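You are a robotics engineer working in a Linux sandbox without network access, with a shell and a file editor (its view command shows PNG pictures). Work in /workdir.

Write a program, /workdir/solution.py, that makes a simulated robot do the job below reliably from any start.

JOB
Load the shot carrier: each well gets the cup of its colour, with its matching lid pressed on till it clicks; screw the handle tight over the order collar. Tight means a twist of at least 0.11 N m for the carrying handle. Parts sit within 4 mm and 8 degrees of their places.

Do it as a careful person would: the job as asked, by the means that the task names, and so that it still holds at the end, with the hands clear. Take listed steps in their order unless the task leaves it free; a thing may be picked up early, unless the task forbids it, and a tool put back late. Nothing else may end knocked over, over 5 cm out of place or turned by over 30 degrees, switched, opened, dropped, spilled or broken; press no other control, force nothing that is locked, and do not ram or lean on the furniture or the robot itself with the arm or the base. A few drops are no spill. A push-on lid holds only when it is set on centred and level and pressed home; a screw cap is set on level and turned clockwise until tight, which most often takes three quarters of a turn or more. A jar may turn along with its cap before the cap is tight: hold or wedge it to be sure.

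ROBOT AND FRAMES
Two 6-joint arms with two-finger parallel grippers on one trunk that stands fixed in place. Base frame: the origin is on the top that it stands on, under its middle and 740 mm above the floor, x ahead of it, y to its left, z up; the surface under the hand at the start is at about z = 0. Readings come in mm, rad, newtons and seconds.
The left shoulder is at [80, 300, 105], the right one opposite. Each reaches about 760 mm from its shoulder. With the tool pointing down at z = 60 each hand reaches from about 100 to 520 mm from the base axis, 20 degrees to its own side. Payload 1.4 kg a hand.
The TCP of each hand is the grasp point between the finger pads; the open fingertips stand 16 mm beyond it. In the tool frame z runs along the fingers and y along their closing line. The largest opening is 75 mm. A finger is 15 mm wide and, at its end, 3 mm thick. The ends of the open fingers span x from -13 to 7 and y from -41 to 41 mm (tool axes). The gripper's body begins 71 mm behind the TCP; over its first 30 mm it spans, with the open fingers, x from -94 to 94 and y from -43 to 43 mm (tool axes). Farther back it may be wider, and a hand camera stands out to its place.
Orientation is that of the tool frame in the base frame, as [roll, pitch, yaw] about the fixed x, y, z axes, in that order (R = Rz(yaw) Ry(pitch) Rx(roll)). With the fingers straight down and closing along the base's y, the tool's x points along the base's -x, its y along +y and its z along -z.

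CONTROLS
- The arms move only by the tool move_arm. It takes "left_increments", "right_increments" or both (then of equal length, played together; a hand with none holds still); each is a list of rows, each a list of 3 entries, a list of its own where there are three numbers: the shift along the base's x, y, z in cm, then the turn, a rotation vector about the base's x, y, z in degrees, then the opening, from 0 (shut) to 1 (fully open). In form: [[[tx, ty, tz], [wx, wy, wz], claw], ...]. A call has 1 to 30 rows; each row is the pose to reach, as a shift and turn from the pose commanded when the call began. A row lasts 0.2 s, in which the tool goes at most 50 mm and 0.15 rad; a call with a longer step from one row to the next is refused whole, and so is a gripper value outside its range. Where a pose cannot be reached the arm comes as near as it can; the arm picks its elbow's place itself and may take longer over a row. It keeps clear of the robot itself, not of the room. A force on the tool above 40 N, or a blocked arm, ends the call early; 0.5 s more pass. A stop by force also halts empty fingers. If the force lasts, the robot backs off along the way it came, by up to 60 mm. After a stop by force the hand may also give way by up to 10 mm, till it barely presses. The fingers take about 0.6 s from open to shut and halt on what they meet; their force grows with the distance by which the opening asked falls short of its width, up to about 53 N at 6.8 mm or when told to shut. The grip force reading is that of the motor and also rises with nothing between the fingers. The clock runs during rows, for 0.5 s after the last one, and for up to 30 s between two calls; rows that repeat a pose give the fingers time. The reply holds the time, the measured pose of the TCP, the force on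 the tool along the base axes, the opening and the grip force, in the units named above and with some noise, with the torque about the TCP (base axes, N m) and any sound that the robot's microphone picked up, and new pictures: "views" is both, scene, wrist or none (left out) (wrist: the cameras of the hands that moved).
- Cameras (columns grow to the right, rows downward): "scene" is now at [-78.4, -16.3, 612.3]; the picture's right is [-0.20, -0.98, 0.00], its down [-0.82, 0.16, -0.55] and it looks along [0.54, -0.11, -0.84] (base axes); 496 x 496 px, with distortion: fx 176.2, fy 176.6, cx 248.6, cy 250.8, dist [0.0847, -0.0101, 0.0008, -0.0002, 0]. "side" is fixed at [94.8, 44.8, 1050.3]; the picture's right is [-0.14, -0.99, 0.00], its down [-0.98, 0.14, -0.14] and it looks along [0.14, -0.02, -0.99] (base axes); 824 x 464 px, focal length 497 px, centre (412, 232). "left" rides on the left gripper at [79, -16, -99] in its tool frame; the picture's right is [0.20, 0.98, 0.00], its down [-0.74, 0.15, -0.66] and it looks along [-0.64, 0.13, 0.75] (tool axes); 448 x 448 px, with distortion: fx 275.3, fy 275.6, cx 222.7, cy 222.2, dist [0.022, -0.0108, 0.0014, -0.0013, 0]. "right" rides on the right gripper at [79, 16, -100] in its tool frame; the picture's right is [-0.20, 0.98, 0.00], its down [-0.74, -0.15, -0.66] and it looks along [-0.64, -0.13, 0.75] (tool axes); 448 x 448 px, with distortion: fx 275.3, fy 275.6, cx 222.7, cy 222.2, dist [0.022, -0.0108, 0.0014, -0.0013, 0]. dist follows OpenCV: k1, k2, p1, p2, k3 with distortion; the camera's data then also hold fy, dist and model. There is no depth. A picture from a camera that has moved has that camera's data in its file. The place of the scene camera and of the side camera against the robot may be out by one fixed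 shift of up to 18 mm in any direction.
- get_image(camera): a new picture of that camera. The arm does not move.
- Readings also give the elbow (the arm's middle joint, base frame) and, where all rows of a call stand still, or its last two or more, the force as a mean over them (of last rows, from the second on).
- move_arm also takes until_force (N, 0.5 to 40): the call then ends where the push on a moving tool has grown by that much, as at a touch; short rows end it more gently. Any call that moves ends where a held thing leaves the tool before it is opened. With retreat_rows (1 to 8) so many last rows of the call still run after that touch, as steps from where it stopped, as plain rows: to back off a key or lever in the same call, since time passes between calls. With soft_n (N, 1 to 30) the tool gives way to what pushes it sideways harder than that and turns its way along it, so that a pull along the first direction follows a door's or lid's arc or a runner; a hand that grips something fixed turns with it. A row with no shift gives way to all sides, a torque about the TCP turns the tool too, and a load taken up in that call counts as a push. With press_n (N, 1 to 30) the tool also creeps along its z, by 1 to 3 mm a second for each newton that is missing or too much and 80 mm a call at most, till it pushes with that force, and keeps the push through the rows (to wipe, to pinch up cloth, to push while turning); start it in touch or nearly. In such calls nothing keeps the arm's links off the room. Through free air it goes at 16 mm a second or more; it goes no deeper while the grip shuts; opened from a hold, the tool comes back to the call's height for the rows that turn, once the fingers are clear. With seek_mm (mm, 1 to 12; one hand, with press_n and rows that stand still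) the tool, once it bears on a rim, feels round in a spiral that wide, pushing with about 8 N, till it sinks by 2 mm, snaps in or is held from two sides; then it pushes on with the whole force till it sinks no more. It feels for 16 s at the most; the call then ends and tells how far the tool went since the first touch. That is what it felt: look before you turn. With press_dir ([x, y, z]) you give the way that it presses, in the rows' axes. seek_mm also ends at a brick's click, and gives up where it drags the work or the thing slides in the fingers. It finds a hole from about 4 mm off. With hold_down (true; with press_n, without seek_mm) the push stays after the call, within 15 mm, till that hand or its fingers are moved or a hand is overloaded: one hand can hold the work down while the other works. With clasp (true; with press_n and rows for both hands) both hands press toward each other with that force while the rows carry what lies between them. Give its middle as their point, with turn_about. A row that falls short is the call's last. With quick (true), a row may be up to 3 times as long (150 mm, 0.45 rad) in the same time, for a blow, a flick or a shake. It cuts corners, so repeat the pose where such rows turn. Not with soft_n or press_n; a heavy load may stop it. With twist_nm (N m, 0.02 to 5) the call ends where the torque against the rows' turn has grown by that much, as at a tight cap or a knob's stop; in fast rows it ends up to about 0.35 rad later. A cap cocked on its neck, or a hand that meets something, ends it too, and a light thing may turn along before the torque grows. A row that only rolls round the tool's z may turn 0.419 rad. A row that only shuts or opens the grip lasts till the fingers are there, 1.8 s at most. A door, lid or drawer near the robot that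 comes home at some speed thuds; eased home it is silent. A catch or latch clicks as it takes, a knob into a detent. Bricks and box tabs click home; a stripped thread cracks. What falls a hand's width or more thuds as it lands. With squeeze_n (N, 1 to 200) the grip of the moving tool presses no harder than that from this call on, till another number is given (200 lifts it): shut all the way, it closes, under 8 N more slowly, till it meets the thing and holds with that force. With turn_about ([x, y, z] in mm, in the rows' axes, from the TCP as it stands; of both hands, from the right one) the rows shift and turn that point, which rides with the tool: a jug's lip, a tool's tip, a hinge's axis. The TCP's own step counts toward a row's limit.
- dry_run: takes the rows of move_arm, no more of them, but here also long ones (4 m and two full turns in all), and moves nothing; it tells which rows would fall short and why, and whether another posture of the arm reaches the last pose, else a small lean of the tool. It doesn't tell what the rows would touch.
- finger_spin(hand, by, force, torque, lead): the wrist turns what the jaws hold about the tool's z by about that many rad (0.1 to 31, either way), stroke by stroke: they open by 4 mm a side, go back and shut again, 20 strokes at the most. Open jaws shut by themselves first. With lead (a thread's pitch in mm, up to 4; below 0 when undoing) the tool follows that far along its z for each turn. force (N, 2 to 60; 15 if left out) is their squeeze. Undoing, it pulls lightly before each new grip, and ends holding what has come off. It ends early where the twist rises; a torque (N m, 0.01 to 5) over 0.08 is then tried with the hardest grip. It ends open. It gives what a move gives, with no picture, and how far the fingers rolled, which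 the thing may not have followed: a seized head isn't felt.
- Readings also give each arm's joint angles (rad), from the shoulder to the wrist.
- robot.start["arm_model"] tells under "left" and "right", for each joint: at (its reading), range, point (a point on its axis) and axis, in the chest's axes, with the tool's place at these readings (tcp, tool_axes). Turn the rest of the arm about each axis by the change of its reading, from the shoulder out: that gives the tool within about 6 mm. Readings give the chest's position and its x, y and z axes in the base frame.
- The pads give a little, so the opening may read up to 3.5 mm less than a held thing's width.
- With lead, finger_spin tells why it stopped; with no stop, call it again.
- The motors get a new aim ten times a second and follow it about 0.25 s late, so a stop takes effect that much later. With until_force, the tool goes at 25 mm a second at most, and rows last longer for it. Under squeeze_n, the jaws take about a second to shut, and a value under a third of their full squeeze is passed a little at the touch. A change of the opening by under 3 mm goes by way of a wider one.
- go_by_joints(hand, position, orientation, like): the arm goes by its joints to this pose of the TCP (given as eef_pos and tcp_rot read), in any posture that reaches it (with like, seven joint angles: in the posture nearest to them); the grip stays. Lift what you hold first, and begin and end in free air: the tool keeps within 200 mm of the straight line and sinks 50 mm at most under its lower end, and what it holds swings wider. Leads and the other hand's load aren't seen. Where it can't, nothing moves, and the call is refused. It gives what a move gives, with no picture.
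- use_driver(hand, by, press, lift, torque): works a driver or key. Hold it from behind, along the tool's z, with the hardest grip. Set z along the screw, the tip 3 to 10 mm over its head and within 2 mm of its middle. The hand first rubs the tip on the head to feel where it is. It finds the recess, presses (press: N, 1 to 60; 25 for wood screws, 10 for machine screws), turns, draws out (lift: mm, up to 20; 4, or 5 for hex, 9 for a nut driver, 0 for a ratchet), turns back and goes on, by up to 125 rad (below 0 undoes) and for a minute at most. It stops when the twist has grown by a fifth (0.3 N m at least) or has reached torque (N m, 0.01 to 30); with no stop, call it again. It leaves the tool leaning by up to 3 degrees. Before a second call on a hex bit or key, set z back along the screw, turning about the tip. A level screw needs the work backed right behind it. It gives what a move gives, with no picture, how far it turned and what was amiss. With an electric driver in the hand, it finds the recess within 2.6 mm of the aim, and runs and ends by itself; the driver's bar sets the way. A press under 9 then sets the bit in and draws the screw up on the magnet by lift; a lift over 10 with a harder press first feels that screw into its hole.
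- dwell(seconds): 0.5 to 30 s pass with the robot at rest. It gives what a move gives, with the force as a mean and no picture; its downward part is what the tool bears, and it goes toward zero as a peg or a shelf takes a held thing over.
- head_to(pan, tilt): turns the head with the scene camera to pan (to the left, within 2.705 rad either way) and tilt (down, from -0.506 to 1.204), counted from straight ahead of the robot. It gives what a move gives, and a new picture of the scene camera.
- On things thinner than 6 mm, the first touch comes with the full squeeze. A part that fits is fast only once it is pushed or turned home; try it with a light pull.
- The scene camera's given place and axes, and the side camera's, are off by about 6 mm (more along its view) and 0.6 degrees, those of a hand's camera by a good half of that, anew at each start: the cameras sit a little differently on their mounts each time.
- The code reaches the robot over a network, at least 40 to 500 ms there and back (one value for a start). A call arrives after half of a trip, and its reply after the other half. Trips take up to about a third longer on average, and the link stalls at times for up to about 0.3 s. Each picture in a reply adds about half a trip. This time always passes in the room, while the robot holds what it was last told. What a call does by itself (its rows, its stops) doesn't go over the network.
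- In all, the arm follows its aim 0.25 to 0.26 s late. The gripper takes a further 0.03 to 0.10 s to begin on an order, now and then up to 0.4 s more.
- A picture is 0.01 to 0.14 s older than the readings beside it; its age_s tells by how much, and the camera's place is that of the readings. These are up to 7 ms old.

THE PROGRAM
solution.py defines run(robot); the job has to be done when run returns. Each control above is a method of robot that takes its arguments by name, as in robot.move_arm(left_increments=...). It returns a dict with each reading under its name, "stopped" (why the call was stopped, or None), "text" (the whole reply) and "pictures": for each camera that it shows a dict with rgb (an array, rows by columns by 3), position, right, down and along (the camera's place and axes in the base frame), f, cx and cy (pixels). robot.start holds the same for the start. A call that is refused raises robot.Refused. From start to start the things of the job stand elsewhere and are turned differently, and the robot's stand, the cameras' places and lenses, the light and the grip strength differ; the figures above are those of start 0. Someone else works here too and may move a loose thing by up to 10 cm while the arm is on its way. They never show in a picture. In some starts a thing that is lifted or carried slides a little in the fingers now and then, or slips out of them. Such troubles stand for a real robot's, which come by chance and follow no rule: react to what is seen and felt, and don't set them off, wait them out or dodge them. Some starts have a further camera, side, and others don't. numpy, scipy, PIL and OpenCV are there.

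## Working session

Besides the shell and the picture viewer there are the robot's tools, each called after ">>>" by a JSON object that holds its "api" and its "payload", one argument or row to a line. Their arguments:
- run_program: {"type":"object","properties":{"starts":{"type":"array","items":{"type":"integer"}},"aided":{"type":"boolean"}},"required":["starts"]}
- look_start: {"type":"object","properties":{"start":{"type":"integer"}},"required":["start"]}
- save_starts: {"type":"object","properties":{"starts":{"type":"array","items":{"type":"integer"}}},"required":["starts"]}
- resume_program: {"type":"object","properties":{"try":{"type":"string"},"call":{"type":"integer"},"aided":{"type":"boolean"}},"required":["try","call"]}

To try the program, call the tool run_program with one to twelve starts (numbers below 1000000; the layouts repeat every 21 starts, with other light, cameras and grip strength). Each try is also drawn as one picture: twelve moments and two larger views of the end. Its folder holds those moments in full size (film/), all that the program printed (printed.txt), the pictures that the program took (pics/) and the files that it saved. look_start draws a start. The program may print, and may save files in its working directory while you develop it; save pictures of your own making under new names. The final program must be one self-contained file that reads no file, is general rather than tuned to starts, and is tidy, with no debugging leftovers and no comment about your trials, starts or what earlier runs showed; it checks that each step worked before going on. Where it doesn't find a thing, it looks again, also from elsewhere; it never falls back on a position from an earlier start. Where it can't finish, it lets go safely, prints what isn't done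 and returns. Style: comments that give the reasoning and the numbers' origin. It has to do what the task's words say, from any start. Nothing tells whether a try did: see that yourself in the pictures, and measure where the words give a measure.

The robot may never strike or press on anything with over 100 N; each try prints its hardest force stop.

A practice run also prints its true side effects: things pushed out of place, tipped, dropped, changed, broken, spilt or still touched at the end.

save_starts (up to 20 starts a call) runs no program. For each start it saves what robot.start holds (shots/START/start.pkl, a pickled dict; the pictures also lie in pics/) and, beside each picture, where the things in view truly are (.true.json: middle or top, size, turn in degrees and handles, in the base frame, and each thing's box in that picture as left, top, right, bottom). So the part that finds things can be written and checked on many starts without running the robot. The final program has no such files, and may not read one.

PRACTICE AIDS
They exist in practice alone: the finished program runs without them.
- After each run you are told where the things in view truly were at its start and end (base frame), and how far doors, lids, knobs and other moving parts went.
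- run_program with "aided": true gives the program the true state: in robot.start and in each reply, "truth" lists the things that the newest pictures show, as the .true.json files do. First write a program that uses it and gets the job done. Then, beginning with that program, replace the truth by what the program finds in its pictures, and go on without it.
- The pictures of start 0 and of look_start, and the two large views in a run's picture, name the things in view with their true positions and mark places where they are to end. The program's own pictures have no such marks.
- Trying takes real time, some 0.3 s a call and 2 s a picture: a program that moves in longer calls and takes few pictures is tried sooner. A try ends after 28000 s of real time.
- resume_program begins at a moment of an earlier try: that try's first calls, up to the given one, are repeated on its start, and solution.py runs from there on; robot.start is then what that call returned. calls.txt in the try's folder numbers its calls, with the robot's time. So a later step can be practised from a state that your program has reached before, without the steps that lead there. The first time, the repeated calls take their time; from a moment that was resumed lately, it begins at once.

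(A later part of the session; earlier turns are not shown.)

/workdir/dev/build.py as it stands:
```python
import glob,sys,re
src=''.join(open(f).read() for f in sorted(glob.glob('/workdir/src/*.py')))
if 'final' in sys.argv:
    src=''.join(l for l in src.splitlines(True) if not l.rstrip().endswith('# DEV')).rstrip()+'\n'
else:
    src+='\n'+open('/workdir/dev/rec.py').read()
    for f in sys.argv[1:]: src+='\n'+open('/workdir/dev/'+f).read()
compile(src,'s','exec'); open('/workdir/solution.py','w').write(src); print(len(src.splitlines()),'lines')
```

>>> {"api": "run_program", "payload": {
  "starts": [3029,3026,3034,3028],
  "aided": true
}}

```text
start 3029: the program ran to its end; ended at 2035 s after 850 calls; force stops 0; side effects: none; picture: runs/056_start3029/film.png
truly, at the start (base frame, mm): shot carrier middle [409.0, -107.0, 25.0], turned -175.0 degrees; green shot cup middle [203.0, 260.0, 26.0], turned -137.0 degrees; yellow shot cup middle [372.0, 101.0, 26.0], turned -25.0 degrees; red shot cup middle [279.0, 159.0, 26.0], turned -108.0 degrees; order collar middle [313.0, -285.0, 10.0], turned 11.0 degrees; green shot lid middle [492.0, 99.0, 6.0], turned -19.0 degrees; yellow shot lid middle [268.0, -162.0, 6.0], turned 174.0 degrees; red shot lid middle [475.0, -363.0, 6.0], turned 89.0 degrees; carrying handle middle [299.0, -428.0, 52.0], turned -15.0 degrees; blue shot cup middle [420.0, 230.0, 26.0], turned -90.0 degrees; blue shot lid middle [400.0, -330.0, 6.0], turned -90.0 degrees; leaflet middle [660.0, -72.0, 133.0], turned -92.0 degrees
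truly, at the end (base frame, mm): shot carrier middle [410.0, -106.0, 25.0], turned -175.0 degrees; green shot cup middle [364.0, -84.0, 42.0], turned 57.0 degrees; yellow shot cup middle [413.0, -156.0, 42.0], turned -126.0 degrees; red shot cup middle [450.0, -78.0, 42.0], turned 96.0 degrees; order collar middle [410.0, -106.0, 26.0], turned 1.0 degrees; green shot lid middle [364.0, -84.0, 66.0], turned -45.0 degrees; yellow shot lid middle [413.0, -156.0, 66.0], turned 162.0 degrees; red shot lid middle [450.0, -78.0, 66.0], turned 128.0 degrees; carrying handle middle [410.0, -106.0, 88.0], turned 137.0 degrees; blue shot lid middle [400.0, -330.0, 6.0], turned -90.0 degrees; blue shot cup middle [420.0, 230.0, 26.0], turned -90.0 degrees
truly, parts that move: white pizza box lid flap turns from 90 (shut) to 0 (open) degrees: 0 at the start, 0 to 0 on the way, 0 at the end
Trouble with the green cup: test topple.
Trouble with the red cup: test topple.
Trouble with the yellow cup: test topple.
Trouble with the handle: test topple.
The carrier is loaded: each lid clicked, and the handle took 0.30 N m.

start 3026: the program ran to its end; ended at 1341 s after 549 calls; force stops 0; side effects: shot red on the floor; picture: runs/056_start3026/film.png
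truly, at the start (base frame, mm): shot carrier middle [402.0, -62.0, 25.0], turned -76.0 degrees; green shot cup middle [183.0, -126.0, 26.0], turned 92.0 degrees; yellow shot cup middle [398.0, 135.0, 26.0], turned 12.0 degrees; red shot cup middle [336.0, 215.0, 26.0], turned -108.0 degrees; order collar middle [413.0, -248.0, 10.0], turned -150.0 degrees; green shot lid middle [274.0, 133.0, 6.0], turned -95.0 degrees; yellow shot lid middle [226.0, -233.0, 6.0], turned -86.0 degrees; red shot lid middle [254.0, -338.0, 6.0], turned 111.0 degrees; carrying handle middle [143.0, -219.0, 52.0], turned -147.0 degrees; blue shot cup middle [420.0, 230.0, 26.0], turned -90.0 degrees; blue shot lid middle [400.0, -330.0, 6.0], turned -90.0 degrees; leaflet middle [630.0, 2.0, 133.0], turned -89.0 degrees
truly, at the end (base frame, mm): shot carrier middle [402.0, -62.0, 25.0], turned -76.0 degrees; green shot cup middle [388.0, -111.0, 42.0], turned 60.0 degrees; yellow shot cup middle [398.0, 135.0, 26.0], turned 12.0 degrees; red shot cup middle [-202.0, -518.0, -718.0], turned -63.0 degrees; order collar middle [402.0, -62.0, 26.0], turned -103.0 degrees; green shot lid middle [274.0, 133.0, 6.0], turned -95.0 degrees; yellow shot lid middle [226.0, -233.0, 6.0], turned -86.0 degrees; red shot lid middle [254.0, -338.0, 6.0], turned 111.0 degrees; carrying handle middle [143.0, -219.0, 52.0], turned -147.0 degrees; blue shot lid middle [400.0, -330.0, 6.0], turned -90.0 degrees; blue shot cup middle [420.0, 230.0, 26.0], turned -90.0 degrees
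Trouble with the green cup: test topple.
Trouble with the red cup: test topple.
Trouble with the red cup: the red cup is nowhere to be seen.
Trouble with the red cup: the red cup is nowhere to be seen.
Trouble with the red cup: the red cup is nowhere to be seen.
Trouble with the red cup: the red cup is nowhere to be seen.
Trouble with the red cup: the red cup is nowhere to be seen.
Trouble with the red cup: the red cup is nowhere to be seen.
Stopped: the red cup could not be loaded.  Not loaded: yellow cup, red cup, yellow lid, red lid, green lid, handle.

start 3034: the program ran to its end; ended at 2732 s after 906 calls; force stops 0; side effects: none; picture: runs/056_start3034/film.png
truly, at the start (base frame, mm): shot carrier middle [369.0, -18.0, 25.0], turned -81.0 degrees; green shot cup middle [290.0, 161.0, 26.0], turned 18.0 degrees; yellow shot cup middle [196.0, 89.0, 26.0], turned -2.0 degrees; red shot cup middle [403.0, 150.0, 26.0], turned 26.0 degrees; order collar middle [274.0, -190.0, 10.0], turned -35.0 degrees; green shot lid middle [270.0, -325.0, 6.0], turned -33.0 degrees; yellow shot lid middle [365.0, -207.0, 6.0], turned -16.0 degrees; red shot lid middle [128.0, -96.0, 6.0], turned 106.0 degrees; carrying handle middle [517.0, -69.0, 52.0], turned -127.0 degrees; blue shot cup middle [420.0, 230.0, 26.0], turned -90.0 degrees; blue shot lid middle [400.0, -330.0, 6.0], turned -90.0 degrees; leaflet middle [659.0, -40.0, 133.0], turned -90.0 degrees
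truly, at the end (base frame, mm): shot carrier middle [369.0, -18.0, 25.0], turned -81.0 degrees; green shot cup middle [290.0, 161.0, 26.0], turned 18.0 degrees; yellow shot cup middle [73.0, 19.0, 22.0], turned -165.0 degrees; red shot cup middle [403.0, 150.0, 26.0], turned 26.0 degrees; order collar middle [370.0, -19.0, 26.0], turned -20.0 degrees; green shot lid middle [270.0, -325.0, 6.0], turned -33.0 degrees; yellow shot lid middle [365.0, -207.0, 6.0], turned -16.0 degrees; red shot lid middle [128.0, -96.0, 6.0], turned 106.0 degrees; carrying handle middle [517.0, -69.0, 52.0], turned -127.0 degrees; blue shot lid middle [400.0, -330.0, 6.0], turned -90.0 degrees; blue shot cup middle [420.0, 230.0, 26.0], turned -90.0 degrees
Trouble with the yellow cup: test topple.
Trouble with the yellow cup: the yellow cup is not where it was.
Trouble with the yellow cup: no arm can take the yellow cup where it lies.
Trouble with the yellow cup: no arm can take the yellow cup where it lies.
Trouble with the yellow cup: no arm can take the yellow cup where it lies.
Trouble with the yellow cup: no arm can take the yellow cup where it lies.
Trouble with the yellow cup: no arm can take the yellow cup where it lies.
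Stopped: the yellow cup could not be loaded.  Not loaded: yellow cup, red cup, green cup, yellow lid, red lid, green lid, handle.

start 3028: the program ran to its end; ended at 2035 s after 734 calls; force stops 0; side effects: none; picture: runs/056_start3028/film.png
truly, at the start (base frame, mm): shot carrier middle [439.0, -59.0, 25.0], turned -6.0 degrees; green shot cup middle [417.0, 92.0, 26.0], turned 56.0 degrees; yellow shot cup middle [245.0, 185.0, 26.0], turned -129.0 degrees; red shot cup middle [254.0, 46.0, 26.0], turned 100.0 degrees; order collar middle [480.0, -342.0, 10.0], turned 73.0 degrees; green shot lid middle [599.0, -378.0, 6.0], turned -5.0 degrees; yellow shot lid middle [342.0, -219.0, 6.0], turned 64.0 degrees; red shot lid middle [256.0, -97.0, 6.0], turned -156.0 degrees; carrying handle middle [314.0, -20.0, 52.0], turned 172.0 degrees; blue shot lid middle [400.0, -380.0, 6.0], turned -90.0 degrees; blue shot cup middle [420.0, 180.0, 26.0], turned -90.0 degrees; leaflet middle [658.0, -87.0, 133.0], turned -88.0 degrees
truly, at the end (base frame, mm): shot carrier middle [439.0, -59.0, 25.0], turned -6.0 degrees; green shot cup middle [118.0, 218.0, 22.0], turned -21.0 degrees; yellow shot cup middle [444.0, -10.0, 42.0], turned -147.0 degrees; red shot cup middle [392.0, -80.0, 42.0], turned 21.0 degrees; order collar middle [439.0, -59.0, 26.0], turned -180.0 degrees; green shot lid middle [599.0, -378.0, 6.0], turned -5.0 degrees; yellow shot lid middle [342.0, -219.0, 6.0], turned 64.0 degrees; red shot lid middle [256.0, -97.0, 6.0], turned -156.0 degrees; carrying handle middle [314.0, -20.0, 52.0], turned 172.0 degrees; blue shot lid middle [400.0, -380.0, 6.0], turned -90.0 degrees; blue shot cup middle [420.0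, 180.0, 26.0], turned -90.0 degrees
Trouble with the yellow cup: test topple.
Trouble with the yellow cup: the yellow cup is not where it was.
Trouble with the red cup: test topple.
Trouble with the green cup: test topple.
Trouble with the green cup: no arm can take the green cup where it lies.
Trouble with the green cup: no arm can take the green cup where it lies.
Trouble with the green cup: no arm can take the green cup where it lies.
Trouble with the green cup: no arm can take the green cup where it lies.
Trouble with the green cup: no arm can take the green cup where it lies.
Trouble with the green cup: no arm can take the green cup where it lies.
Stopped: the green cup could not be loaded.  Not loaded: green cup, green lid, yellow lid, red lid, handle.
```

```bash
cd /workdir/dev && ./tp 56 170 | grep -E "==|TOPPLED|lying|FAILED|before ground|let go|relay|grip " | head -150
```

```text
== /workdir/runs/056_start3026/out.txt
[113 257s] TOPPLED {at: [139, -49], z: [0, 52], tilt: 0, yaw: 103
[113 257s] FAILED test topple
[129 292s] grip green cup 47.80 0.88 190 [0.1 -0.1 -0.1] [-0.3 0. 0.1] T[-2 1 -1] t1
[132 300s] grip green cup 47.80 0.85 184 [-0.2 0.1 0.2] [-0.1 0.1 0. ] T[-1 0 1] t1
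[134 305s] grip green cup 47.80 0.82 177 [-0. -0. 0.] [-0. -0. 0.] T[-1 -1 1] t0
[136 309s] grip green cup 47.80 0.84 182 [0. -0. -0.1] [0.1 -0. -0. ] T[-2 0 0] t0
[140 320s] let go green cup T[-2 -1 1] t0
[152 350s] grip red cup 47.80 0.74 161 [0.3 0.6 0.3] [0.2 0.3 -0.1] T[-2 0 1] t1
[158 368s] TOPPLED {at: [-202, -518], z: [-754, -682], tilt: 83, yaw: -63
[158 368s] FAILED test topple
[223 508s] seek lying [620. 217. 0.] {at: [-202, -518], z: [-754, -682], tilt: 83, yaw: -63
[223 508s] find lying [586. 184. 0.] []
[223 508s] FAILED the red cup is nowhere to be seen
[288 667s] seek lying [620. 217. 0.] {at: [-202, -518], z: [-754, -682], tilt: 83, yaw: -63
[288 667s] find lying [588. 183. 0.] []
[288 667s] FAILED the red cup is nowhere to be seen
[353 830s] seek lying [617. 215. 0.] {at: [-202, -518], z: [-754, -682], tilt: 83, yaw: -63
[353 830s] find lying [584. 184. 0.] []
[353 830s] FAILED the red cup is nowhere to be seen
[418 994s] seek lying [619. 219. 0.] {at: [-202, -518], z: [-754, -682], tilt: 83, yaw: -63
[418 994s] find lying [584. 184. 0.] []
[418 994s] FAILED the red cup is nowhere to be seen
[483 1158s] seek lying [616. 220. 0.] {at: [-202, -518], z: [-754, -682], tilt: 83, yaw: -63
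[483 1158s] find lying [583. 186. 0.] []
[483 1158s] FAILED the red cup is nowhere to be seen
[548 1322s] seek lying [619. 217. 0.] {at: [-202, -518], z: [-754, -682], tilt: 83, yaw: -63
[548 1322s] find lying [584. 183. 0.] []
[548 1322s] FAILED the red cup is nowhere to be seen
== /workdir/runs/056_start3028/out.txt
[106 252s] TOPPLED {at: [241, -278], z: [0, 52], tilt: 0, yaw: 157
[106 252s] FAILED test topple
[115 273s] FAILED the yellow cup is not where it was
[131 310s] grip yellow cup 46.50 0.78 173 [-2.2 -1.2 2. ] [0.7 -0.4 -0.3] T[-6 2 1] t0
[134 319s] grip yellow cup 46.50 0.80 176 [2.3 0.5 -2.3] [-0.5 0.6 0.2] T[-1 -2 -1] t2
[136 324s] grip yellow cup 46.50 0.74 164 [0. -0.1 0. ] [0.1 0.1 -0.1] T[-2 -1 0] t0
[138 329s] grip yellow cup 46.50 0.76 167 [-0.1 -0. 0. ] [-0. -0. 0.] T[-1 -1 0] t0
[142 340s] let go yellow cup T[-1 -2 0] t0
[152 363s] grip red cup 46.80 0.88 191 [-0.2 -0.1 -0.4] [-0. -0. 0.] T[0 2 -1] t1
[158 379s] TOPPLED {at: [250, 49], z: [0, 52], tilt: 0, yaw: 78
[158 379s] FAILED test topple
[180 443s] grip red cup 46.80 0.86 186 [-0.2 -0.3 0.8] [-0.3 -0.1 0. ] T[-1 1 -1] t1
[183 452s] grip red cup 46.80 0.83 182 [0. -0. -0.] [-0.2 0. 0. ] T[-3 2 0] t0
[185 457s] grip red cup 46.80 0.82 177 [-0.2 -0. 0.1] [-0. -0.1 0. ] T[0 -2 0] t0
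[187 461s] grip red cup 46.80 0.84 181 [-0. 0. 0.] [-0.1 0. 0. ] T[-2 -1 0] t0
[191 473s] let go red cup T[-2 -1 1] t0
[201 495s] grip green cup 47.90 0.79 173 [-0.9 -0.5 0.1] [-0.1 0.1 0.1] T[-3 0 -1] t0
[207 513s] TOPPLED {at: [117, 219], z: [-16, 59], tilt: 83, yaw: -22
[207 513s] FAILED test topple
[293 730s] seek lying [127. 217. 0.] {at: [118, 218], z: [-16, 59], tilt: 83, yaw: -21
[293 730s] find lying [119. 222. 0.] [0.81/79/63, 0.83/98/60, 0.83/76/63, 0.82/76/56]
[293 730s] FAILED no arm can take the green cup where it lies
[381 986s] seek lying [122. 218. 0.] {at: [118, 218], z: [-16, 59], tilt: 83, yaw: -21
[381 986s] find lying [119. 221. 0.] [0.81/81/62, 0.86/102/60, 0.88/74/62, 0.82/76/57]
[381 986s] FAILED no arm can take the green cup where it lies
[470 1244s] seek lying [123. 218. 0.] {at: [118, 218], z: [-16, 59], tilt: 83, yaw: -21
[470 1244s] find lying [119. 221. 0.] [0.88/108/62, 0.85/100/60, 0.81/73/62, 0.78/72/62]
[470 1244s] FAILED no arm can take the green cup where it lies
[557 1493s] seek lying [124. 218. 0.] {at: [118, 218], z: [-16, 59], tilt: 83, yaw: -21
[557 1493s] find lying [120. 221. 0.] [0.84/102/60, 0.86/77/62]
[557 1493s] FAILED no arm can take the green cup where it lies
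[644 1748s] seek lying [123. 220. 0.] {at: [118, 218], z: [-16, 59], tilt: 83, yaw: -21
[644 1748s] find lying [120. 220. 0.] [0.62/74/58, 0.87/102/60, 0.86/79/62]
[644 1748s] FAILED no arm can take the green cup where it lies
[732 2000s] seek lying [124. 218. 0.] {at: [118, 218], z: [-16, 59], tilt: 83, yaw: -21
[732 2000s] find lying [120. 221. 0.] [0.89/107/62, 0.85/100/60, 0.84/77/62]
[732 2000s] FAILED no arm can take the green cup where it lies
== /workdir/runs/056_start3029/out.txt
[99 229s] TOPPLED {at: [321, 90], z: [-11, 53], tilt: 83, yaw: 35
[99 229s] FAILED test topple
[177 408s] seek lying [332. 104. 0.] {at: [321, 90], z: [-11, 53], tilt: 83, yaw: 35
[177 408s] find lying [328. 101. 0.] [0.79/128/-59, 0.81/124/-57, 0.80/121/-58]
[177 408s] relay yellow cup [330. 240. 0.] left 15.00
[186 456s] grip yellow cup 47.80 0.77 170 [-0. 0.6 -0.2] [-0.1 0.3 0. ] T[1 -1 1] t1
[189 464s] before ground T[1 0 1] t0
[193 476s] let go yellow cup T[1 2 1] t0
[195 479s] pick lying -43.04 left [-0. 90.]
[198 488s] lying 0.83 138 [2.52 2.28 0.74] 3.05
[201 493s] lying 0.85 137 [0.29 0.28 -0.46] -0.14
[204 499s] lying 0.65 102 [0.06 -0.97 -0.98] -0.20
[212 519s] pick lying -36.38 left [-0. 55.]
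[215 527s] lying 0.91 267 [1.27 1.33 -2.98] 1.53
[218 532s] lying 0.91 181 [-0.93 -0.28 -0.92] -0.51
[221 537s] lying 0.86 179 [-0.21 0.15 0.91] 0.07
[227 556s] before ground T[1 1 -3] t1
[231 566s] let go green cup T[-2 0 -2] t0
[244 601s] grip green cup 47.50 0.84 184 [0. -0.1 -0.3] [-0.4 -0.1 0.1] T[-1 -1 -1] t0
[246 606s] grip green cup 47.50 0.82 179 [-0.3 -0.2 0.4] [0.1 -0. -0. ] T[-2 0 0] t0
[248 611s] grip green cup 47.50 0.82 179 [0.1 0. -0.2] [0. 0. -0.] T[-1 -1 0] t0
[250 615s] grip green cup 47.50 0.83 180 [-0.1 0. 0.1] [-0. -0. 0.] T[-2 -1 0] t0
[254 626s] let go green cup T[-1 0 0] t0
[265 651s] grip red cup 47.60 0.79 175 [1.3 0.5 3.7] [-1.1 -0.3 0.4] T[-2 -1 -3] t0
[271 666s] TOPPLED {at: [223, 66], z: [-10, 54], tilt: 83, yaw: -142
[271 666s] FAILED test topple
[351 857s] seek lying [227. 75. 0.] {at: [223, 66], z: [-10, 54], tilt: 83, yaw: -142
[351 857s] find lying [227. 75. 0.] [0.84/92/-85, 0.75/118/-84, 0.78/116/-84]
[351 857s] pick lying -60.03 right [180. -55.]
[357 896s] lying 0.79 150 [2.82 0.98 0.96] 0.12
[360 901s] lying 0.82 159 [-1.2 0.29 -0.11] -0.58
[363 906s] lying 0.83 148 [1.39 0.51 -0.77] 1.61
[371 935s] before ground T[-1 2 -2] t3
[375 945s] let go red cup T[-2 3 -3] t0
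[386 973s] grip red cup 47.50 0.83 181 [-0.3 0.1 0.3] [-0.5 -0.3 0.1] T[-1 -1 -2] t1
[389 981s] grip red cup 47.50 0.85 187 [-0.1 -0. 0.2] [-0.1 0.3 0. ] T[-2 0 0] t1
[391 986s] grip red cup 47.50 0.79 173 [0.1 -0. -0. ] [0.1 0. -0. ] T[-1 -1 0] t0
[393 990s] grip red cup 47.50 0.79 173 [0. -0.1 -0. ] [0.1 -0. -0. ] T[-3 1 1] t1
[395 994s] grip red cup 47.50 0.78 169 [-0.1 0.1 0. ] [-0.1 -0. 0. ] T[-2 -1 0] t0
[399 1005s] let go red cup T[-1 0 0] t0
[400 1006s] relay yellow cup [330. 90. 0.] left 15.00
[410 1052s] grip yellow cup 47.20 0.77 169 [-0.8 1.2 1.3] [-0.2 -0.3 0.1] T[-2 2 2] t1
[412 1057s] before ground T[-2 4 1] t1
[417 1071s] let go yellow cup T[-3 4 2] t0
[431 1108s] grip yellow cup 47.60 0.80 175 [-0.3 -0.2 0.3] [-0.6 -0.2 0.2] T[-3 -1 -2] t0
[437 1123s] TOPPLED {at: [219, 66], z: [0, 52], tilt: 0, yaw: -82
[437 1123s] FAILED test topple
[458 1180s] grip yellow cup 47.90 0.86 188 [-1.2 0. 0.2] [-0.5 -0.3 0.1] T[-3 -1 -2] t1
[461 1188s] grip yellow cup 47.80 0.80 174 [-0.2 1. -0.5] [-1.2 -0.5 0.2] T[-2 0 0] t2
[463 1193s] grip yellow cup 47.80 0.80 175 [-0.2 0. -0. ] [-0.1 -0.2 0. ] T[-2 -1 0] t0
[465 1197s] grip yellow cup 47.80 0.79 173 [-0.1 0. 0.1] [-0.1 -0. 0. ] T[-2 -1 1] t0
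[467 1201s] grip yellow cup 47.80 0.81 178 [0.3 0.1 -0.2] [0. 0.1 -0. ] T[-2 0 0] t0
[471 1212s] let go yellow cup T[-2 0 1] t0
[481 1232s] grip yellow lid 54.60 0.97 74 [1.3 -0.5 0.1] [-0.6 0.2 0.1] T[-2 1 0] t0
[483 1237s] grip yellow lid 54.60 0.91 48 [0. 0. 0.1] [-0.1 -0.5 0.1] T[-2 1 1] t0
[485 1241s] grip yellow lid 54.60 0.88 45 [0. -0.1 -0. ] [-0.4 -0. 0.1] T[-1 0 0] t1
[487 1245s] grip yellow lid 54.60 0.77 40 [0.1 -0. -0.1] [0.2 0.1 -0. ] T[-1 1 0] t1
[495 1265s] let go yellow lid T[-1 0 0] t0
[505 1287s] grip red lid 54.60 0.95 72 [-0.3 -0.4 -0.4] [-0.4 0.1 0.1] T[0 -1 -1] t1
[507 1294s] grip red lid 54.60 0.88 46 [-0. -0.1 0.2] [-0.6 -0.4 0.2] T[-1 1 0] t1
[509 1298s] grip red lid 54.60 0.90 44 [-0.3 -0. 0.3] [-0.1 0. 0. ] T[-1 1 -1] t1
[511 1302s] grip red lid 54.60 0.88 45 [0.2 -0. -0.3] [0.1 -0. -0. ] T[0 0 0] t1
[513 1306s] grip red lid 54.60 0.92 47 [-0.2 -0. 0.2] [0.1 -0. -0. ] T[-2 1 0] t1
[521 1327s] let go red lid T[0 -1 0] t0
[533 1361s] grip green lid 54.70 0.91 69 [-0.5 0.6 0.2] [0.3 -0. -0.1] T[1 0 0] t0
[535 1368s] grip green lid 54.70 0.93 50 [0.2 -0.1 -0.4] [0. -0.3 -0. ] T[0 0 0] t0
[537 1372s] grip green lid 54.70 0.92 48 [-0.4 0.1 0.4] [-0. -0. 0.] T[-1 1 0] t1
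[539 1376s] grip green lid 54.70 0.94 48 [0.3 -0. -0.3] [0. 0. -0.] T[-1 1 0] t1
[541 1380s] grip green lid 54.70 0.96 49 [-0.1 0. 0.1] [-0. -0. 0.] T[-1 1 0] t1
[549 1403s] let go green lid T[-1 2 0] t0
[561 1429s] grip handle 30.60 0.80 155 [-0.2 -0.6 -0.7] [0.4 -0.7 -0.2] T[4 -3 -2] t1
[567 1439s] TOPPLED {at: [255, -419], z: [-11, 38], tilt: 86, yaw: -36
[567 1439s] FAILED test topple
[645 1628s] seek lying [235. -437. 0.] {at: [255, -419], z: [-11, 38], tilt: 86, yaw: -36
[645 1628s] find lying [235. -436. 0.] [0.84/164/-127, 0.71/139/-127, 0.65/100/-127]
[645 1628s] pick lying -46.88 right [-0. 80.]
[648 1656s] lying 0.78 130 [-0.27 2.51 3.87] -0.79
[651 1661s] lying 0.77 127 [0.06 -0.17 -0.14] 0.03
[654 1666s] lying 0.60 111 [-0.2 0.02 -0.84] 0.04
[659 1681s] before ground T[3 0 1] t1
[663 1692s] let go handle T[4 0 1] t0
[674 1713s] grip handle 30.70 0.82 157 [-0.3 0.4 -0.6] [-0.1 -0.9 0.1] T[4 -2 -1] t1
```

```bash
cd /workdir/dev && ls ../shots | wc -l && cat > t96.py <<'EOF'
import glob,cv2,numpy as np,re
R=[]
for d in glob.glob('/workdir/shots/*'):
    for h in ('left','right','scene'):
        f=glob.glob(d+f'/pics/*{h}.png')
        if not f: continue
        im=cv2.imread(f[0])[...,::-1][:250]
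        R.append(((im.min(2)>=250).mean(),(im.max(2)>=254).mean(),d.split('/')[-1],h,np.median(im.reshape(-1,3),0)))
R.sort(key=lambda r:-r[1])
print(len(R))
for r in R[:25]: print('%.2f %.2f'%r[:2],*r[2:])
EOF
python3 t96.py; ls ../runs | grep -E "1010|1031|1052|1073|1094"; cat ../runs/035_start1010/printed.txt | tail -12
```

```text
200
600
0.70 0.90 1010 right [255. 255. 254.]
0.01 0.14 2110 right [237. 194. 149.]
0.08 0.09 2132 scene [164. 159. 157.]
0.08 0.08 2009 scene [176. 167. 169.]
0.01 0.08 2006 scene [169. 148. 125.]
0.02 0.08 2061 right [196. 158. 125.]
0.02 0.07 32 scene [153. 138. 133.]
0.03 0.07 2133 scene [153. 135. 127.]
0.02 0.07 7 scene [166. 140. 126.]
0.06 0.06 19 scene [163. 151. 153.]
0.05 0.06 36 scene [160. 162. 163.]
0.00 0.06 2086 right [205. 153. 122.]
0.02 0.06 2007 right [185. 148. 118.]
0.03 0.06 2053 right [188. 153. 125.]
0.00 0.06 2110 scene [162. 146. 138.]
0.00 0.05 2146 right [220. 166. 126.]
0.00 0.05 2118 left [191. 138. 110.]
0.03 0.05 2025 scene [152. 141. 136.]
0.00 0.05 7 right [196. 148. 113.]
0.04 0.05 2081 scene [164. 155. 151.]
0.00 0.04 2152 right [185. 144. 111.]
0.01 0.04 2127 right [177. 142. 110.]
0.00 0.04 2047 right [173. 142. 119.]
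0.02 0.04 2134 scene [140. 144. 139.]
0.00 0.04 10 right [157. 130. 103.]
035_start1010
045_start1010
046_start1010
Stopped: the green cup is nowhere to be seen.  Not loaded: collar, yellow cup, red cup, green cup, yellow lid, red lid, green lid, handle.
```

```bash
cd /workdir; cat src/d_vision.py
```

```text
# ---------------------------------------------------------------------------- pictures

TABLE_RGB = np.float32([180, 145, 115])  # every picture is balanced so that the table has this colour


def ramp(value, low, high):
    return np.clip((value - low) / (high - low), 0, 1)


def likeness(rgb, stuff):
    """How much balanced colours look like a stuff, from 0 to 1."""
    r, g, b = (rgb[..., k] + 8 for k in range(3))
    warm, mellow = np.log(r / g), np.log(g / b)  # both about 0.22 on the table, 0.3 in its shadows
    if stuff == "red":
        return ramp(warm - 0.5 * np.abs(mellow), 0.25, 0.6)
    if stuff == "green":
        return ramp(-warm, 0.0, 0.4) * ramp(mellow, -0.05, 0.15)
    if stuff == "yellow":
        return ramp(mellow - warm, 0.12, 0.55) * ramp(warm, -0.2, -0.05)
    if stuff == "blue":
        return ramp(-mellow, 0.12, 0.45)
    if stuff == "white":
        return ramp(warm + mellow, 0.36, 0.18) * ramp(b, 100, 150)
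    if stuff == "table":
        return ramp(np.hypot(warm - 0.24, mellow - 0.26), 0.22, 0.12) * ramp(g, 45, 70)
    if stuff == "paper":
        return ramp(b, 110, 170) * ramp(warm, 0.19, 0.12)
    # Black plastic turns grey under a lamp, but never as warm as the table's shadows.
    return ramp(np.maximum(r, g) + 130 * np.clip(np.abs(warm + mellow), 0, 0.4), 170, 110)


def sample(image, pixels):
    pixels = np.asarray(pixels, np.float32)
    return cv2.remap(image, pixels[..., 0], pixels[..., 1], cv2.INTER_LINEAR, borderMode=cv2.BORDER_REPLICATE)


def frame_mask(image):
    return np.pad(np.zeros(np.subtract(image.shape[:2], 6), np.float32), 3, constant_values=1)


def tint(rgb):
    """How far red outweighs green, and green blue.  The wall's and the paper's are 0.2 or more from the table's."""
    return np.log((rgb[..., :2] + 1) / (rgb[..., 1:] + 1))


def unclipped(rgb, table):
    """Where the table is too bright for the camera, fill the clipped channels up to its tint."""
    rgb = np.array(rgb, np.float32)
    for k in (1, 0):
        filled = np.minimum(rgb[..., k + 1] / table[k + 1], 1.2) * table[k]
        rgb[..., k] = np.maximum(rgb[..., k], filled * (rgb[..., :k + 1] > 250).all(-1))
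    return rgb


def table_colour(rgb, guess):
    """The table's colour in a picture, from the pixels that are about like the guess."""
    pixels = rgb[::3, ::3].reshape(-1, 3)
    pixels = pixels[(norm(tint(pixels) - tint(guess)) < 0.13) & (pixels[:, 1] > 0.45 * guess[1])]
    return np.float32(np.percentile(pixels, 65, axis=0) if len(pixels) > 500 else guess)


def learn_table(picture):
    """The table's colour in a camera of unknown cast: at the start it is the warmest of the large pale areas."""
    dazzled = (np.asarray(picture["rgb"])[..., 0] > 250).mean() > 0.2
    rgb = unclipped(picture["rgb"], TABLE_RGB * (3 if dazzled else 1))
    pixels = cv2.blur(rgb, (4, 4))[::4, ::4].reshape(-1, 3)
    pale = pixels[(pixels[:, 1] > 45) & (np.abs(tint(pixels) - tint(TABLE_RGB)) < 0.25).all(1)]
    colour = pale[np.argsort(-tint(pale).sum(1))[:len(pale) // 4]].mean(0)
    for _ in range(4):
        colour = table_colour(rgb, colour)
    return colour


class View:
    """A colour-balanced picture, its camera, and a mask of what the robot hides in it."""

    def __init__(self, picture, table):
        rgb = unclipped(picture["rgb"], table)
        self.rgb = rgb * TABLE_RGB / table_colour(rgb, table)
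        axes = np.column_stack([picture["right"], picture["down"], picture["along"]])
        self.pose = Pose(picture["position"], Rotation.from_matrix(axes).as_matrix())
        self.focal = np.array([picture["f"], picture.get("fy", picture["f"])])
        self.middle = np.array([picture["cx"], picture["cy"]]) - 0.5
        self.lens = np.array(picture.get("dist", np.zeros(5)), float)
        self.hidden = frame_mask(rgb)
        self.maps = {}

    def unmasked(self):
        view = copy.copy(self)
        view.hidden = frame_mask(self.rgb)
        return view

    def like(self, stuff):
        if stuff not in self.maps:
            self.maps[stuff] = likeness(self.rgb, stuff).astype(np.float32)
        return self.maps[stuff]

    def distort(self, x, y):
        k1, k2, p1, p2, k3 = self.lens
        r = x * x + y * y
        gain = 1 + r * (k1 + r * (k2 + r * k3))
        return x * gain + 2 * p1 * x * y + p2 * (r + 2 * x * x), y * gain + p1 * (r + 2 * y * y) + 2 * p2 * x * y

    def project(self, points):
        local = (np.asarray(points, float) - self.pose.p) @ self.pose.R
        # Clipped outside the picture, where the lens polynomial would fold back into it.
        flat = np.clip(local[..., :2] / np.maximum(local[..., 2:], 1e-3), -1.7, 1.7)
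        return np.stack(self.distort(flat[..., 0], flat[..., 1]), -1) * self.focal + self.middle

    def rays(self, pixels):
        seen = (np.asarray(pixels, float) - self.middle) / self.focal
        flat = seen.copy()
        for _ in range(6):
            flat += seen - np.stack(self.distort(flat[..., 0], flat[..., 1]), -1)
        return unit(np.concatenate([flat, np.ones_like(flat[..., :1])], -1)) @ self.pose.R.T

    def on_level(self, pixels, z):
        rays = self.rays(pixels)
        return self.pose.p + rays * ((z - self.pose.p[2]) / np.minimum(rays[..., 2], -1e-3))[..., None]

    def hide(self, points):
        """Mask the convex body with these corners, and three pixels round it."""
        ahead = (np.asarray(points) - self.pose.p) @ self.pose.R[:, 2] > 1
        if ahead.any():
            hull = cv2.convexHull(self.project(points)[ahead].round().astype(np.int32))
            cv2.fillConvexPoly(self.hidden, hull, 1.0)
            cv2.polylines(self.hidden, [hull], True, 1.0, 6)


# ---------------------------------------------------------------------------- outline fitting

# Share and count of the outline's points that lie on an edge; merit is that share, less for an unlikely pose.
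Fit = namedtuple("Fit", "pose share count merit")


def radius_at(solid, height):
    return solid.radius - solid.taper * (solid.top - height)


def first_hit(solids, eye, rays):
    """For each ray the stuff that it meets first ("" for none)."""
    nearest, stuff = np.full(len(rays), np.inf), np.full(len(rays), "", "U8")
    rise = np.where(np.abs(rays[:, 2]) < 1e-9, 1e-9, rays[:, 2])
    for s in solids:
        offset = eye[:2] - [s.x, s.y]
        radius = radius_at(s, eye[2])
        flat = np.maximum(rays[:, 0] ** 2 + rays[:, 1] ** 2 - (s.taper * rise) ** 2, 1e-9)
        closest = (radius * s.taper * rise - rays[:, :2] @ offset) / flat
        miss = offset @ offset / flat - closest ** 2
        outer, inner = (np.sqrt(np.maximum(r * r / flat - miss, 0)) for r in (radius, s.bore))
        ends = np.sort([(s.bottom - eye[2]) / rise, (s.top - eye[2]) / rise], axis=0)
        enter, leave = np.maximum(ends[0], closest - outer), np.minimum(ends[1], closest + outer)
        enter = np.where(np.abs(enter - closest) < inner, closest + inner, enter)
        hit = (enter < leave) & (enter > 0) & (enter < nearest)
        nearest[hit], stuff[hit] = enter[hit], s.stuff
    return stuff


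def outline(view, solids, pose):
    """The visible borders between stuffs: model points, their pixels, outward normals and stuffs."""
    eye = pose.inverse()(view.pose.p)
    points, tangents, stuffs = [], [], []
    for s in solids:
        if s.stuff in ("plain", "murky"):
            continue
        lines = [circle(r, z, int(20 + 1.6 * r)) for z in ([s.top, s.bottom] if s.top - s.bottom > 0.1 else [s.top])
                 for r in (radius_at(s, z), s.bore) if r]
        along = [unit(np.cross(UP, line)) for line in lines]
        dx, dy = eye[:2] - [s.x, s.y]
        if np.hypot(dx, dy) > radius_at(s, eye[2]):
            heights = np.arange(s.bottom + 2, s.top - 1, 2.5)[:, None]
            for side in (-1, 1):
                angle = np.arctan2(dy, dx) + side * np.arccos(radius_at(s, eye[2]) / np.hypot(dx, dy))
                lines.append(radius_at(s, heights) * heading(angle) + heights * UP)
                along.append(np.ones_like(heights) * (UP + s.taper * heading(angle)))
        points.append(np.vstack(lines) + [s.x, s.y, 0])
        tangents += along
        stuffs += [s.stuff] * len(points[-1])
    points, stuffs = np.vstack(points), np.array(stuffs)
    pixels = view.project(pose(points))
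    normals = unit((view.project(pose(points + 0.2 * np.vstack(tangents))) - pixels)[:, ::-1] * [-1, 1])
    far_a, a, b, far_b = (first_hit(solids, eye, view.rays(pixels + step * normals) @ pose.R)
                          for step in (-2.2, -0.4, 0.4, 2.2))
    keep = (a != b) & (a == far_a) & (b == far_b) & ((a == stuffs) | (b == stuffs)) & (a != "murky") & (b != "murky")
    keep &= ~np.isin(stuffs, COLOURS) | ((a != "clear") & (b != "clear"))  # a drink's colour goes on down its cup
    keep &= sample(view.hidden, pixels[None])[0] < 0.01
    normals[b == stuffs] *= -1
    return points[keep], pixels[keep], normals[keep], stuffs[keep]


def find_edges(view, pixels, normals, stuffs, reach):
    """Search up to `reach` pixels along each normal for the place where its stuff ends."""
    def across(centres, steps):
        return sample(view.rgb, centres[:, None] + steps[:, None] * normals[:, None])

    steps = np.arange(-reach - 1.5, reach + 1.6, 0.5)
    colours = across(pixels, steps)
    inner = (colours[:, :-6] + colours[:, 1:-5]) / 2
    outer = (colours[:, 6:] + colours[:, 5:-1]) / 2
    contrast = np.log((inner + 15) / (outer + 15))
    drop = np.minimum(norm(contrast) + 3 * norm(contrast - contrast.mean(-1, keepdims=True)), 2.5)
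    for stuff in set(stuffs) - {"shiny", "pale", "clear"}:
        rows = stuffs == stuff
        fall = likeness(inner[rows], stuff) - likeness(outer[rows], stuff)
        if stuff in ("white", "black"):
            fall += contrast[rows][..., 2] if stuff == "white" else -contrast[rows][..., 0]
        drop[rows] *= ramp(fall, 0, 0.4)
    steps = steps[3:-3]
    best = (drop * (1 - 0.5 * (steps / reach) ** 2)).argmax(1)
    edges = pixels + steps[best, None] * normals
    # The edge lies where the colour is half way; in linear light, or bright things would look too large.
    for _ in range(2):
        light = across(edges, np.arange(-2.5, 2.6, 0.5)) ** 2
        light -= 0.6 * light.mean(-1, keepdims=True)
        inner, outer = light[:, :2].mean(1, keepdims=True), light[:, -2:].mean(1, keepdims=True)
        inside = ((light[:, 2:-2] - outer) * (inner - outer)).sum(-1) / (((inner - outer) ** 2).sum(-1) + 1)
        edges += np.clip((inside.sum(1) - 3.5) / 2, -0.7, 0.7)[:, None] * normals
    return edges, drop[np.arange(len(best)), best] > 0.2


def fit_outline(view, solids, guess, shift_sd, turn_sd, reaches=(7, 4, 2.5, 2), pivot=(0, 0, 0), start=None):
    """Move a model from `start` until its outline lies on the picture's edges.

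    shift_sd and turn_sd tell how far it may be from `guess`, along and about the frame's axes.
    """
    prior = 1 / np.r_[np.ones(3) * shift_sd, np.ones(3) * turn_sd].clip(1e-6) ** 2
    centre = guess(pivot)

    def posed(x):
        turn = rot(x[3:])
        return Pose(centre + x[:3] + turn @ (guess.p - centre), turn @ guess.R)

    x = np.zeros(6) if start is None else np.r_[start(pivot) - centre, rotvec(start.R @ guess.R.T)]
    for reach in reaches:
        points, pixels, normals, stuffs = outline(view, solids, posed(x))
        if len(points) < 10:
            return Fit(guess, 0.0, 0, 0.0)
        edges, found = find_edges(view, pixels, normals, stuffs, reach)
        trust = found * np.where(stuffs == "clear", 0.3, 1)  # a cup's wall and its drink give two edges, 1 mm apart

        def misses(x):
            return ((view.project(posed(x)(points)) - edges) * normals).sum(1)

        slopes = np.array([(misses(x + 1e-4 * e) - misses(x)) / 1e-4 for e in np.eye(6)]).T
        for scale in (0.6, 0.35, 0.22, 0.22):
            weights = trust / (1 + (misses(x) / (scale * reach)) ** 2)
            # Neighbouring edges err together: they count as 30 independent ones, good to 0.3 pixels.
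            weighted = slopes.T * weights * min(1, 30 / len(points)) / 0.3 ** 2
            x -= np.linalg.solve(weighted @ slopes + np.diag(prior), weighted @ misses(x) + prior * x)
    matched = found & (np.abs(misses(x)) < 1)
    return Fit(posed(x), matched.mean(), int(matched.sum()), matched.mean() - 0.01 * prior @ x ** 2)


def best_fit(fits):
    return max(fits, key=lambda fit: fit.merit)
```

```bash
cd /workdir/dev && cat ../runs/046_start1010/printed.txt | tail -12; ./o 46:1010 "settle" | cut -c1-150 | head -90; ls ../runs/046_start1010 ../runs/046_start1010/pics | head -40
```

```text
Stopped: the collar is not where it was.  Not loaded: collar, yellow cup, red cup, green cup, yellow lid, red lid, green lid, handle.
== /workdir/runs/046_start1010/out.txt
[3 3s] leaflet [540.25 -4. 0. ] 2.25
[6 10s] carrier [402. -72.25 0. ] 0.80
[9 19s] calibration view left 0 12 0.94 531 [-9. 2.2 6. ]
[11 24s] calibration view left 45 0 0.94 557 [-0.9 -7.3 1.1]
[13 27s] calibration view left 50 28 0.92 503 [2.8 -3.4 0.3]
[15 32s] calibration view left 0 34 0.95 491 [2.7 3. -0.3]
[17 38s] calibration view left -50 28 0.90 509 [3.6 4.1 1.5]
[19 40s] calibration view left -45 0 0.93 532 [-0.5 1. 0.3]
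[21 45s] calibration view left 0 -8 0.96 536 [-2.4 0.7 0.7]
[29 61s] calibrated left [1.4 0.8 0.5 1.7 1.9 1.3 0.8] [-0.17 0.13 0.21 0.36 0.01 0.33 0.71 -0.6 0.37 -0.57 0.48 -0.61 0.77 -0.9 0.19]
[31 63s] carrier [402.5 -70.25 0. ] 0.81
[33 69s] calibration view right 0 12 0.91 519 [-9.3 9.9 3.3]
[35 74s] calibration view right 45 0 0.75 429 [4.9 -4.3 -0.5]
[37 77s] calibration view right 50 28 0.67 371 [-0.6 3.7 -4.6]
[39 82s] calibration view right 0 34 0.92 468 [-1.4 0.8 -4. ]
[41 88s] calibration view right -50 28 0.89 489 [2.1 1.8 0.8]
[43 91s] calibration view right -45 0 0.86 496 [-0.1 1.4 0.9]
[45 96s] calibration view right 0 -8 0.86 503 [-0.7 -1. 0.8]
[53 112s] calibrated right [1.4 2.2 6.6 2.1 0.7 2.1 2.1] [0.34 0. -0.01 -0.17 0.32 0.72 -0.82 -0.02 -0.01 -0.88 0.54 0.24 -0.46 -0.48 0.34]
[55 114s] carrier [402.75 -70.75 0. ] 0.80
[56 114s] found green lid [273. 121. 0.] 0.87 T[0 1 0] t0
[56 114s] found yellow lid [224. -248. 0.] 0.84 T[3 4 0] t0
[56 114s] found green cup [181. -137. 0.] 0.83 T[2 0 0] t0
[56 114s] found handle [140. -234. 0.] 0.80 T[3 3 0] t0
[56 114s] found red lid [254. -353. 0.] 0.67 T[1 4 0] t0
[56 114s] found yellow cup [396. 126. 0.] 0.63 T[1 -1 0] t0
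[56 114s] found stand [483. -233. 0.] 0.63 
[56 114s] found blue lid [398. -337. 0.] 0.60 T[3 -3 0] t0
[56 114s] found collar [412. -261. 0.] 0.59 T[2 3 0] t0
[56 114s] found red cup [334. 207. 0.] 0.59 T[1 -3 0] t0
[56 114s] found blue cup [418. 224. 0.] 0.36 T[0 -4 0] t0
[62 134s] seek red lid 0 3 [257. -354. 0.] 0.58 T[-2 5 0] t0
[69 153s] seek yellow cup 0 3 [399. 123. 0.] 1.00 T[-2 1 0] t0
[76 174s] seek collar 0 3 [410. -262. 0.] 0.19 T[4 4 0] t0
[96 216s] seek wide [528. 190. 0.] 0.63 T[-115 -449 0] t0
[102 234s] seek collar 12 3 [536. 187. 0.] 0.68 T[-123 -445 0] t0
[102 234s] seek wide [676. 197. 0.] 0.33 T[-263 -456 0] t0
[108 252s] seek collar 15 3 [694. 200. 0.] 0.46 T[-280 -458 0] t0
[108 252s] seek wide [535. 56. 0.] 0.46 T[-121 -314 0] t0
[115 273s] seek collar 18 3 [534. -18. 0.] 0.62 T[-120 -240 0] t0
[115 273s] seek wide [539. -163. 0.] 0.47 T[-125 -95 0] t0
[115 273s] seek failed the collar is nowhere to be seen
[122 294s] seek red cup 0 3 [336. 204. 0.] 0.96 T[-2 1 0] t0
[122 294s] plan collar 27.64 right 15.00 19.09 51.00 45.63
[125 306s] locate collar 0.31 28 [10.5 3.5 -6.6] [422.2 -257.7 -6.6] T[-8 -1 7] t0
[125 306s] FAILED the collar is not where it was
[132 322s] seek collar 0 3 [411. -265. 0.] 0.20 T[3 6 0] t0
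[152 364s] seek wide [529. 190. 0.] 0.63 T[-115 -448 0] t0
[158 381s] seek collar 12 3 [536. 188. 0.] 0.69 T[-122 -446 0] t0
[158 381s] seek wide [677. 196. 0.] 0.34 T[-263 -455 0] t0
[164 399s] seek collar 15 3 [694. 200. 0.] 0.46 T[-281 -458 0] t0
[164 399s] seek wide [534. 54. 0.] 0.46 T[-120 -312 0] t0
[171 421s] seek collar 18 3 [538. 185. 0.] 0.62 T[-124 -443 0] t0
[171 421s] seek wide [651. 199. 0.] 0.32 T[-237 -457 0] t0
[171 421s] seek failed the collar is nowhere to be seen
[171 421s] plan collar 27.64 right 15.00 19.09 51.00 45.63
[174 435s] locate collar 0.40 36 [6.4 3.1 -0.7] [418.1 -258.1 -0.7] T[-4 0 1] t0
[174 435s] FAILED the collar is not where it was
[181 451s] seek collar 0 3 [413. -265. 0.] 0.20 T[1 6 0] t0
[201 494s] seek wide [529. 190. 0.] 0.64 T[-115 -448 0] t0
[207 511s] seek collar 12 3 [536. 187. 0.] 0.67 T[-122 -445 0] t0
[207 511s] seek wide [535. 56. 0.] 0.44 T[-121 -314 0] t0
[214 533s] seek collar 15 3 [534. -18. 0.] 0.61 T[-120 -240 0] t0
[214 533s] seek wide [532. 111. 0.] 0.46 T[-119 -369 0] t0
[221 554s] seek collar 18 3 [536. 188. 0.] 0.67 T[-123 -446 0] t0
[221 554s] seek wide [434. 231. 0.] 0.46 T[-20 -489 0] t0
[221 554s] seek failed the collar is nowhere to be seen
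[221 554s] plan collar 27.64 right 15.00 19.09 51.00 45.63
[224 568s] locate collar 0.38 34 [8.2 3.1 -2.9] [419.9 -258.1 -2.9] T[-6 0 3] t0
[224 568s] FAILED the collar is not where it was
[231 584s] seek collar 0 3 [410. -263. 0.] 0.19 T[4 5 0] t0
[251 626s] seek wide [528. 190. 0.] 0.63 T[-115 -448 0] t0
[257 644s] seek collar 12 3 [536. 187. 0.] 0.68 T[-122 -445 0] t0
[257 644s] seek wide [677. 198. 0.] 0.34 T[-263 -456 0] t0
[263 662s] seek collar 15 3 [695. 200. 0.] 0.47 T[-281 -458 0] t0
[263 662s] seek wide [535. 56. 0.] 0.45 T[-121 -315 0] t0
[270 683s] seek collar 18 3 [534. -17. 0.] 0.61 T[-120 -241 0] t0
[270 683s] seek wide [533. 110. 0.] 0.46 T[-119 -368 0] t0
[270 683s] seek failed the collar is nowhere to be seen
[270 683s] plan collar 27.64 right 15.00 19.09 51.00 45.63
[273 698s] locate collar 0.57 51 [3.6 2.8 2.7] [415.2 -258.4 2.7] T[-1 0 -3] t0
[275 702s] locate collar 0.07 6 [0.9 3.6 2.4] [416.1 -254.8 5.1] T[-33 72 -5] t0
[275 702s] FAILED the collar is not where it was
[283 721s] seek collar 0 3 [406. -266. 0.] 0.18 T[-23 83 0] t0
[303 763s] seek wide [383. -182. 0.] 0.44 T[0 -1 0] t0
[309 780s] seek collar 12 3 [381. -186. 0.] 0.19 T[3 4 0] t0
[309 780s] seek wide [499. -882. 0.] 0.50 T[-116 700 0] t0
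[316 800s] seek collar 15 3 [490. -889. 0.] 0.18 T[-107 706 0] t0
[316 800s] seek wide [529. 194. 0.] 0.49 T[-146 -377 0] t0
../runs/046_start1010:
calls.txt
film
film.png
keep.pkl
log.pkl
out.txt
pics
printed.txt
solution.py

../runs/046_start1010/pics:
000_left.json
000_left.png
000_right.json
000_right.png
000_scene.json
000_scene.png
000_side.json
000_side.png
003_scene.json
003_scene.png
007_scene.json
007_scene.png
011_left.json
011_left.png
013_left.json
013_left.png
016_left.json
016_left.png
019_left.json
019_left.png
022_left.json
022_left.png
024_left.json
024_left.png
027_left.json
027_left.png
030_left.json
030_left.png
```

```bash
cd /workdir/dev && python3 - <<'EOF'
import glob,cv2,numpy as np
fs=sorted(glob.glob('/workdir/runs/046_start1010/pics/*right.png'))
print(len(fs),[f[-13:-10] for f in fs[:24]])
sel=[fs[i] for i in (0,1,2,9,12,15,16,17)]
ims=[cv2.resize(cv2.imread(f),(336,336)) for f in sel]
cv2.imwrite('/workdir/out/m.png',np.vstack([np.hstack(ims[:4]),np.hstack(ims[4:])]))
EOF
```

```text
90 ['000', '043', '045', '048', '051', '054', '056', '059', '062', '064', '067', '069', '076', '078', '081', '094', '096', '099', '113', '116', '118', '120', '157', '160']
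```

View /workdir/out/m.png

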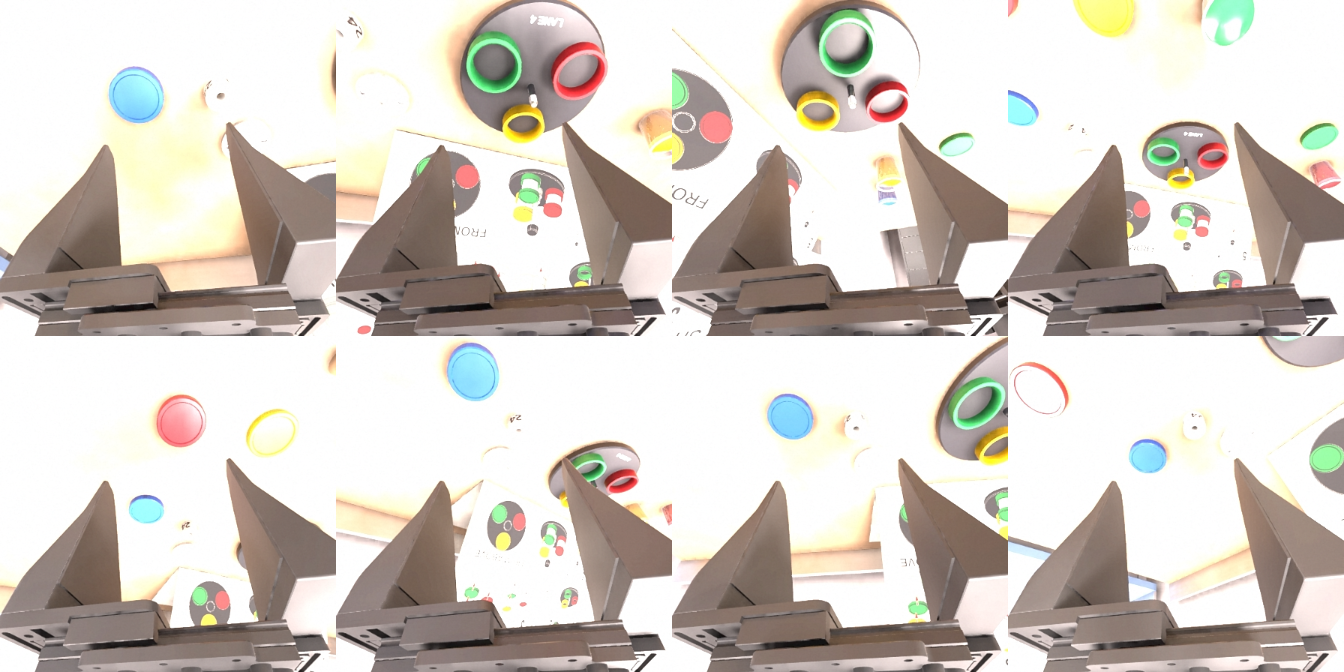

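```bash
cd /workdir/dev && python3 build.py final && cat > lint.py <<'EOF'
import ast,re
s=open('/workdir/solution.py').read(); t=ast.parse(s)
names=[n.name for n in ast.walk(t) if isinstance(n,(ast.FunctionDef,ast.ClassDef))]+[x.id for n in t.body if isinstance(n,ast.Assign) for y in n.targets for x in ast.walk(y) if isinstance(x,ast.Name)]
print('unused',[n for n in set(names) if len(re.findall(r'\b'+n+r'\b',s))<2 and not n.startswith('__')])
print('long',[i+1 for i,l in enumerate(s.splitlines()) if len(l)>130])
print('dev',re.findall(r'.*(?:DEV|\blog\(["\']|keep\(|true_|truth|open\(|pickle).*',s))
EOF
python3 lint.py; python3 -m pyflakes ../solution.py 2>&1 | head; md5sum ../solution.py; rm -rf ../src_057; cp -r ../src ../src_057; df -h /workdir | tail -1
```

```text
2010 lines
unused []
long []
dev []
python3.13: No module named pyflakes
3c960a882a732c81004128f4b0d3ba41  ../solution.py
/dev/vda        252G   23G   59G  28% /
```

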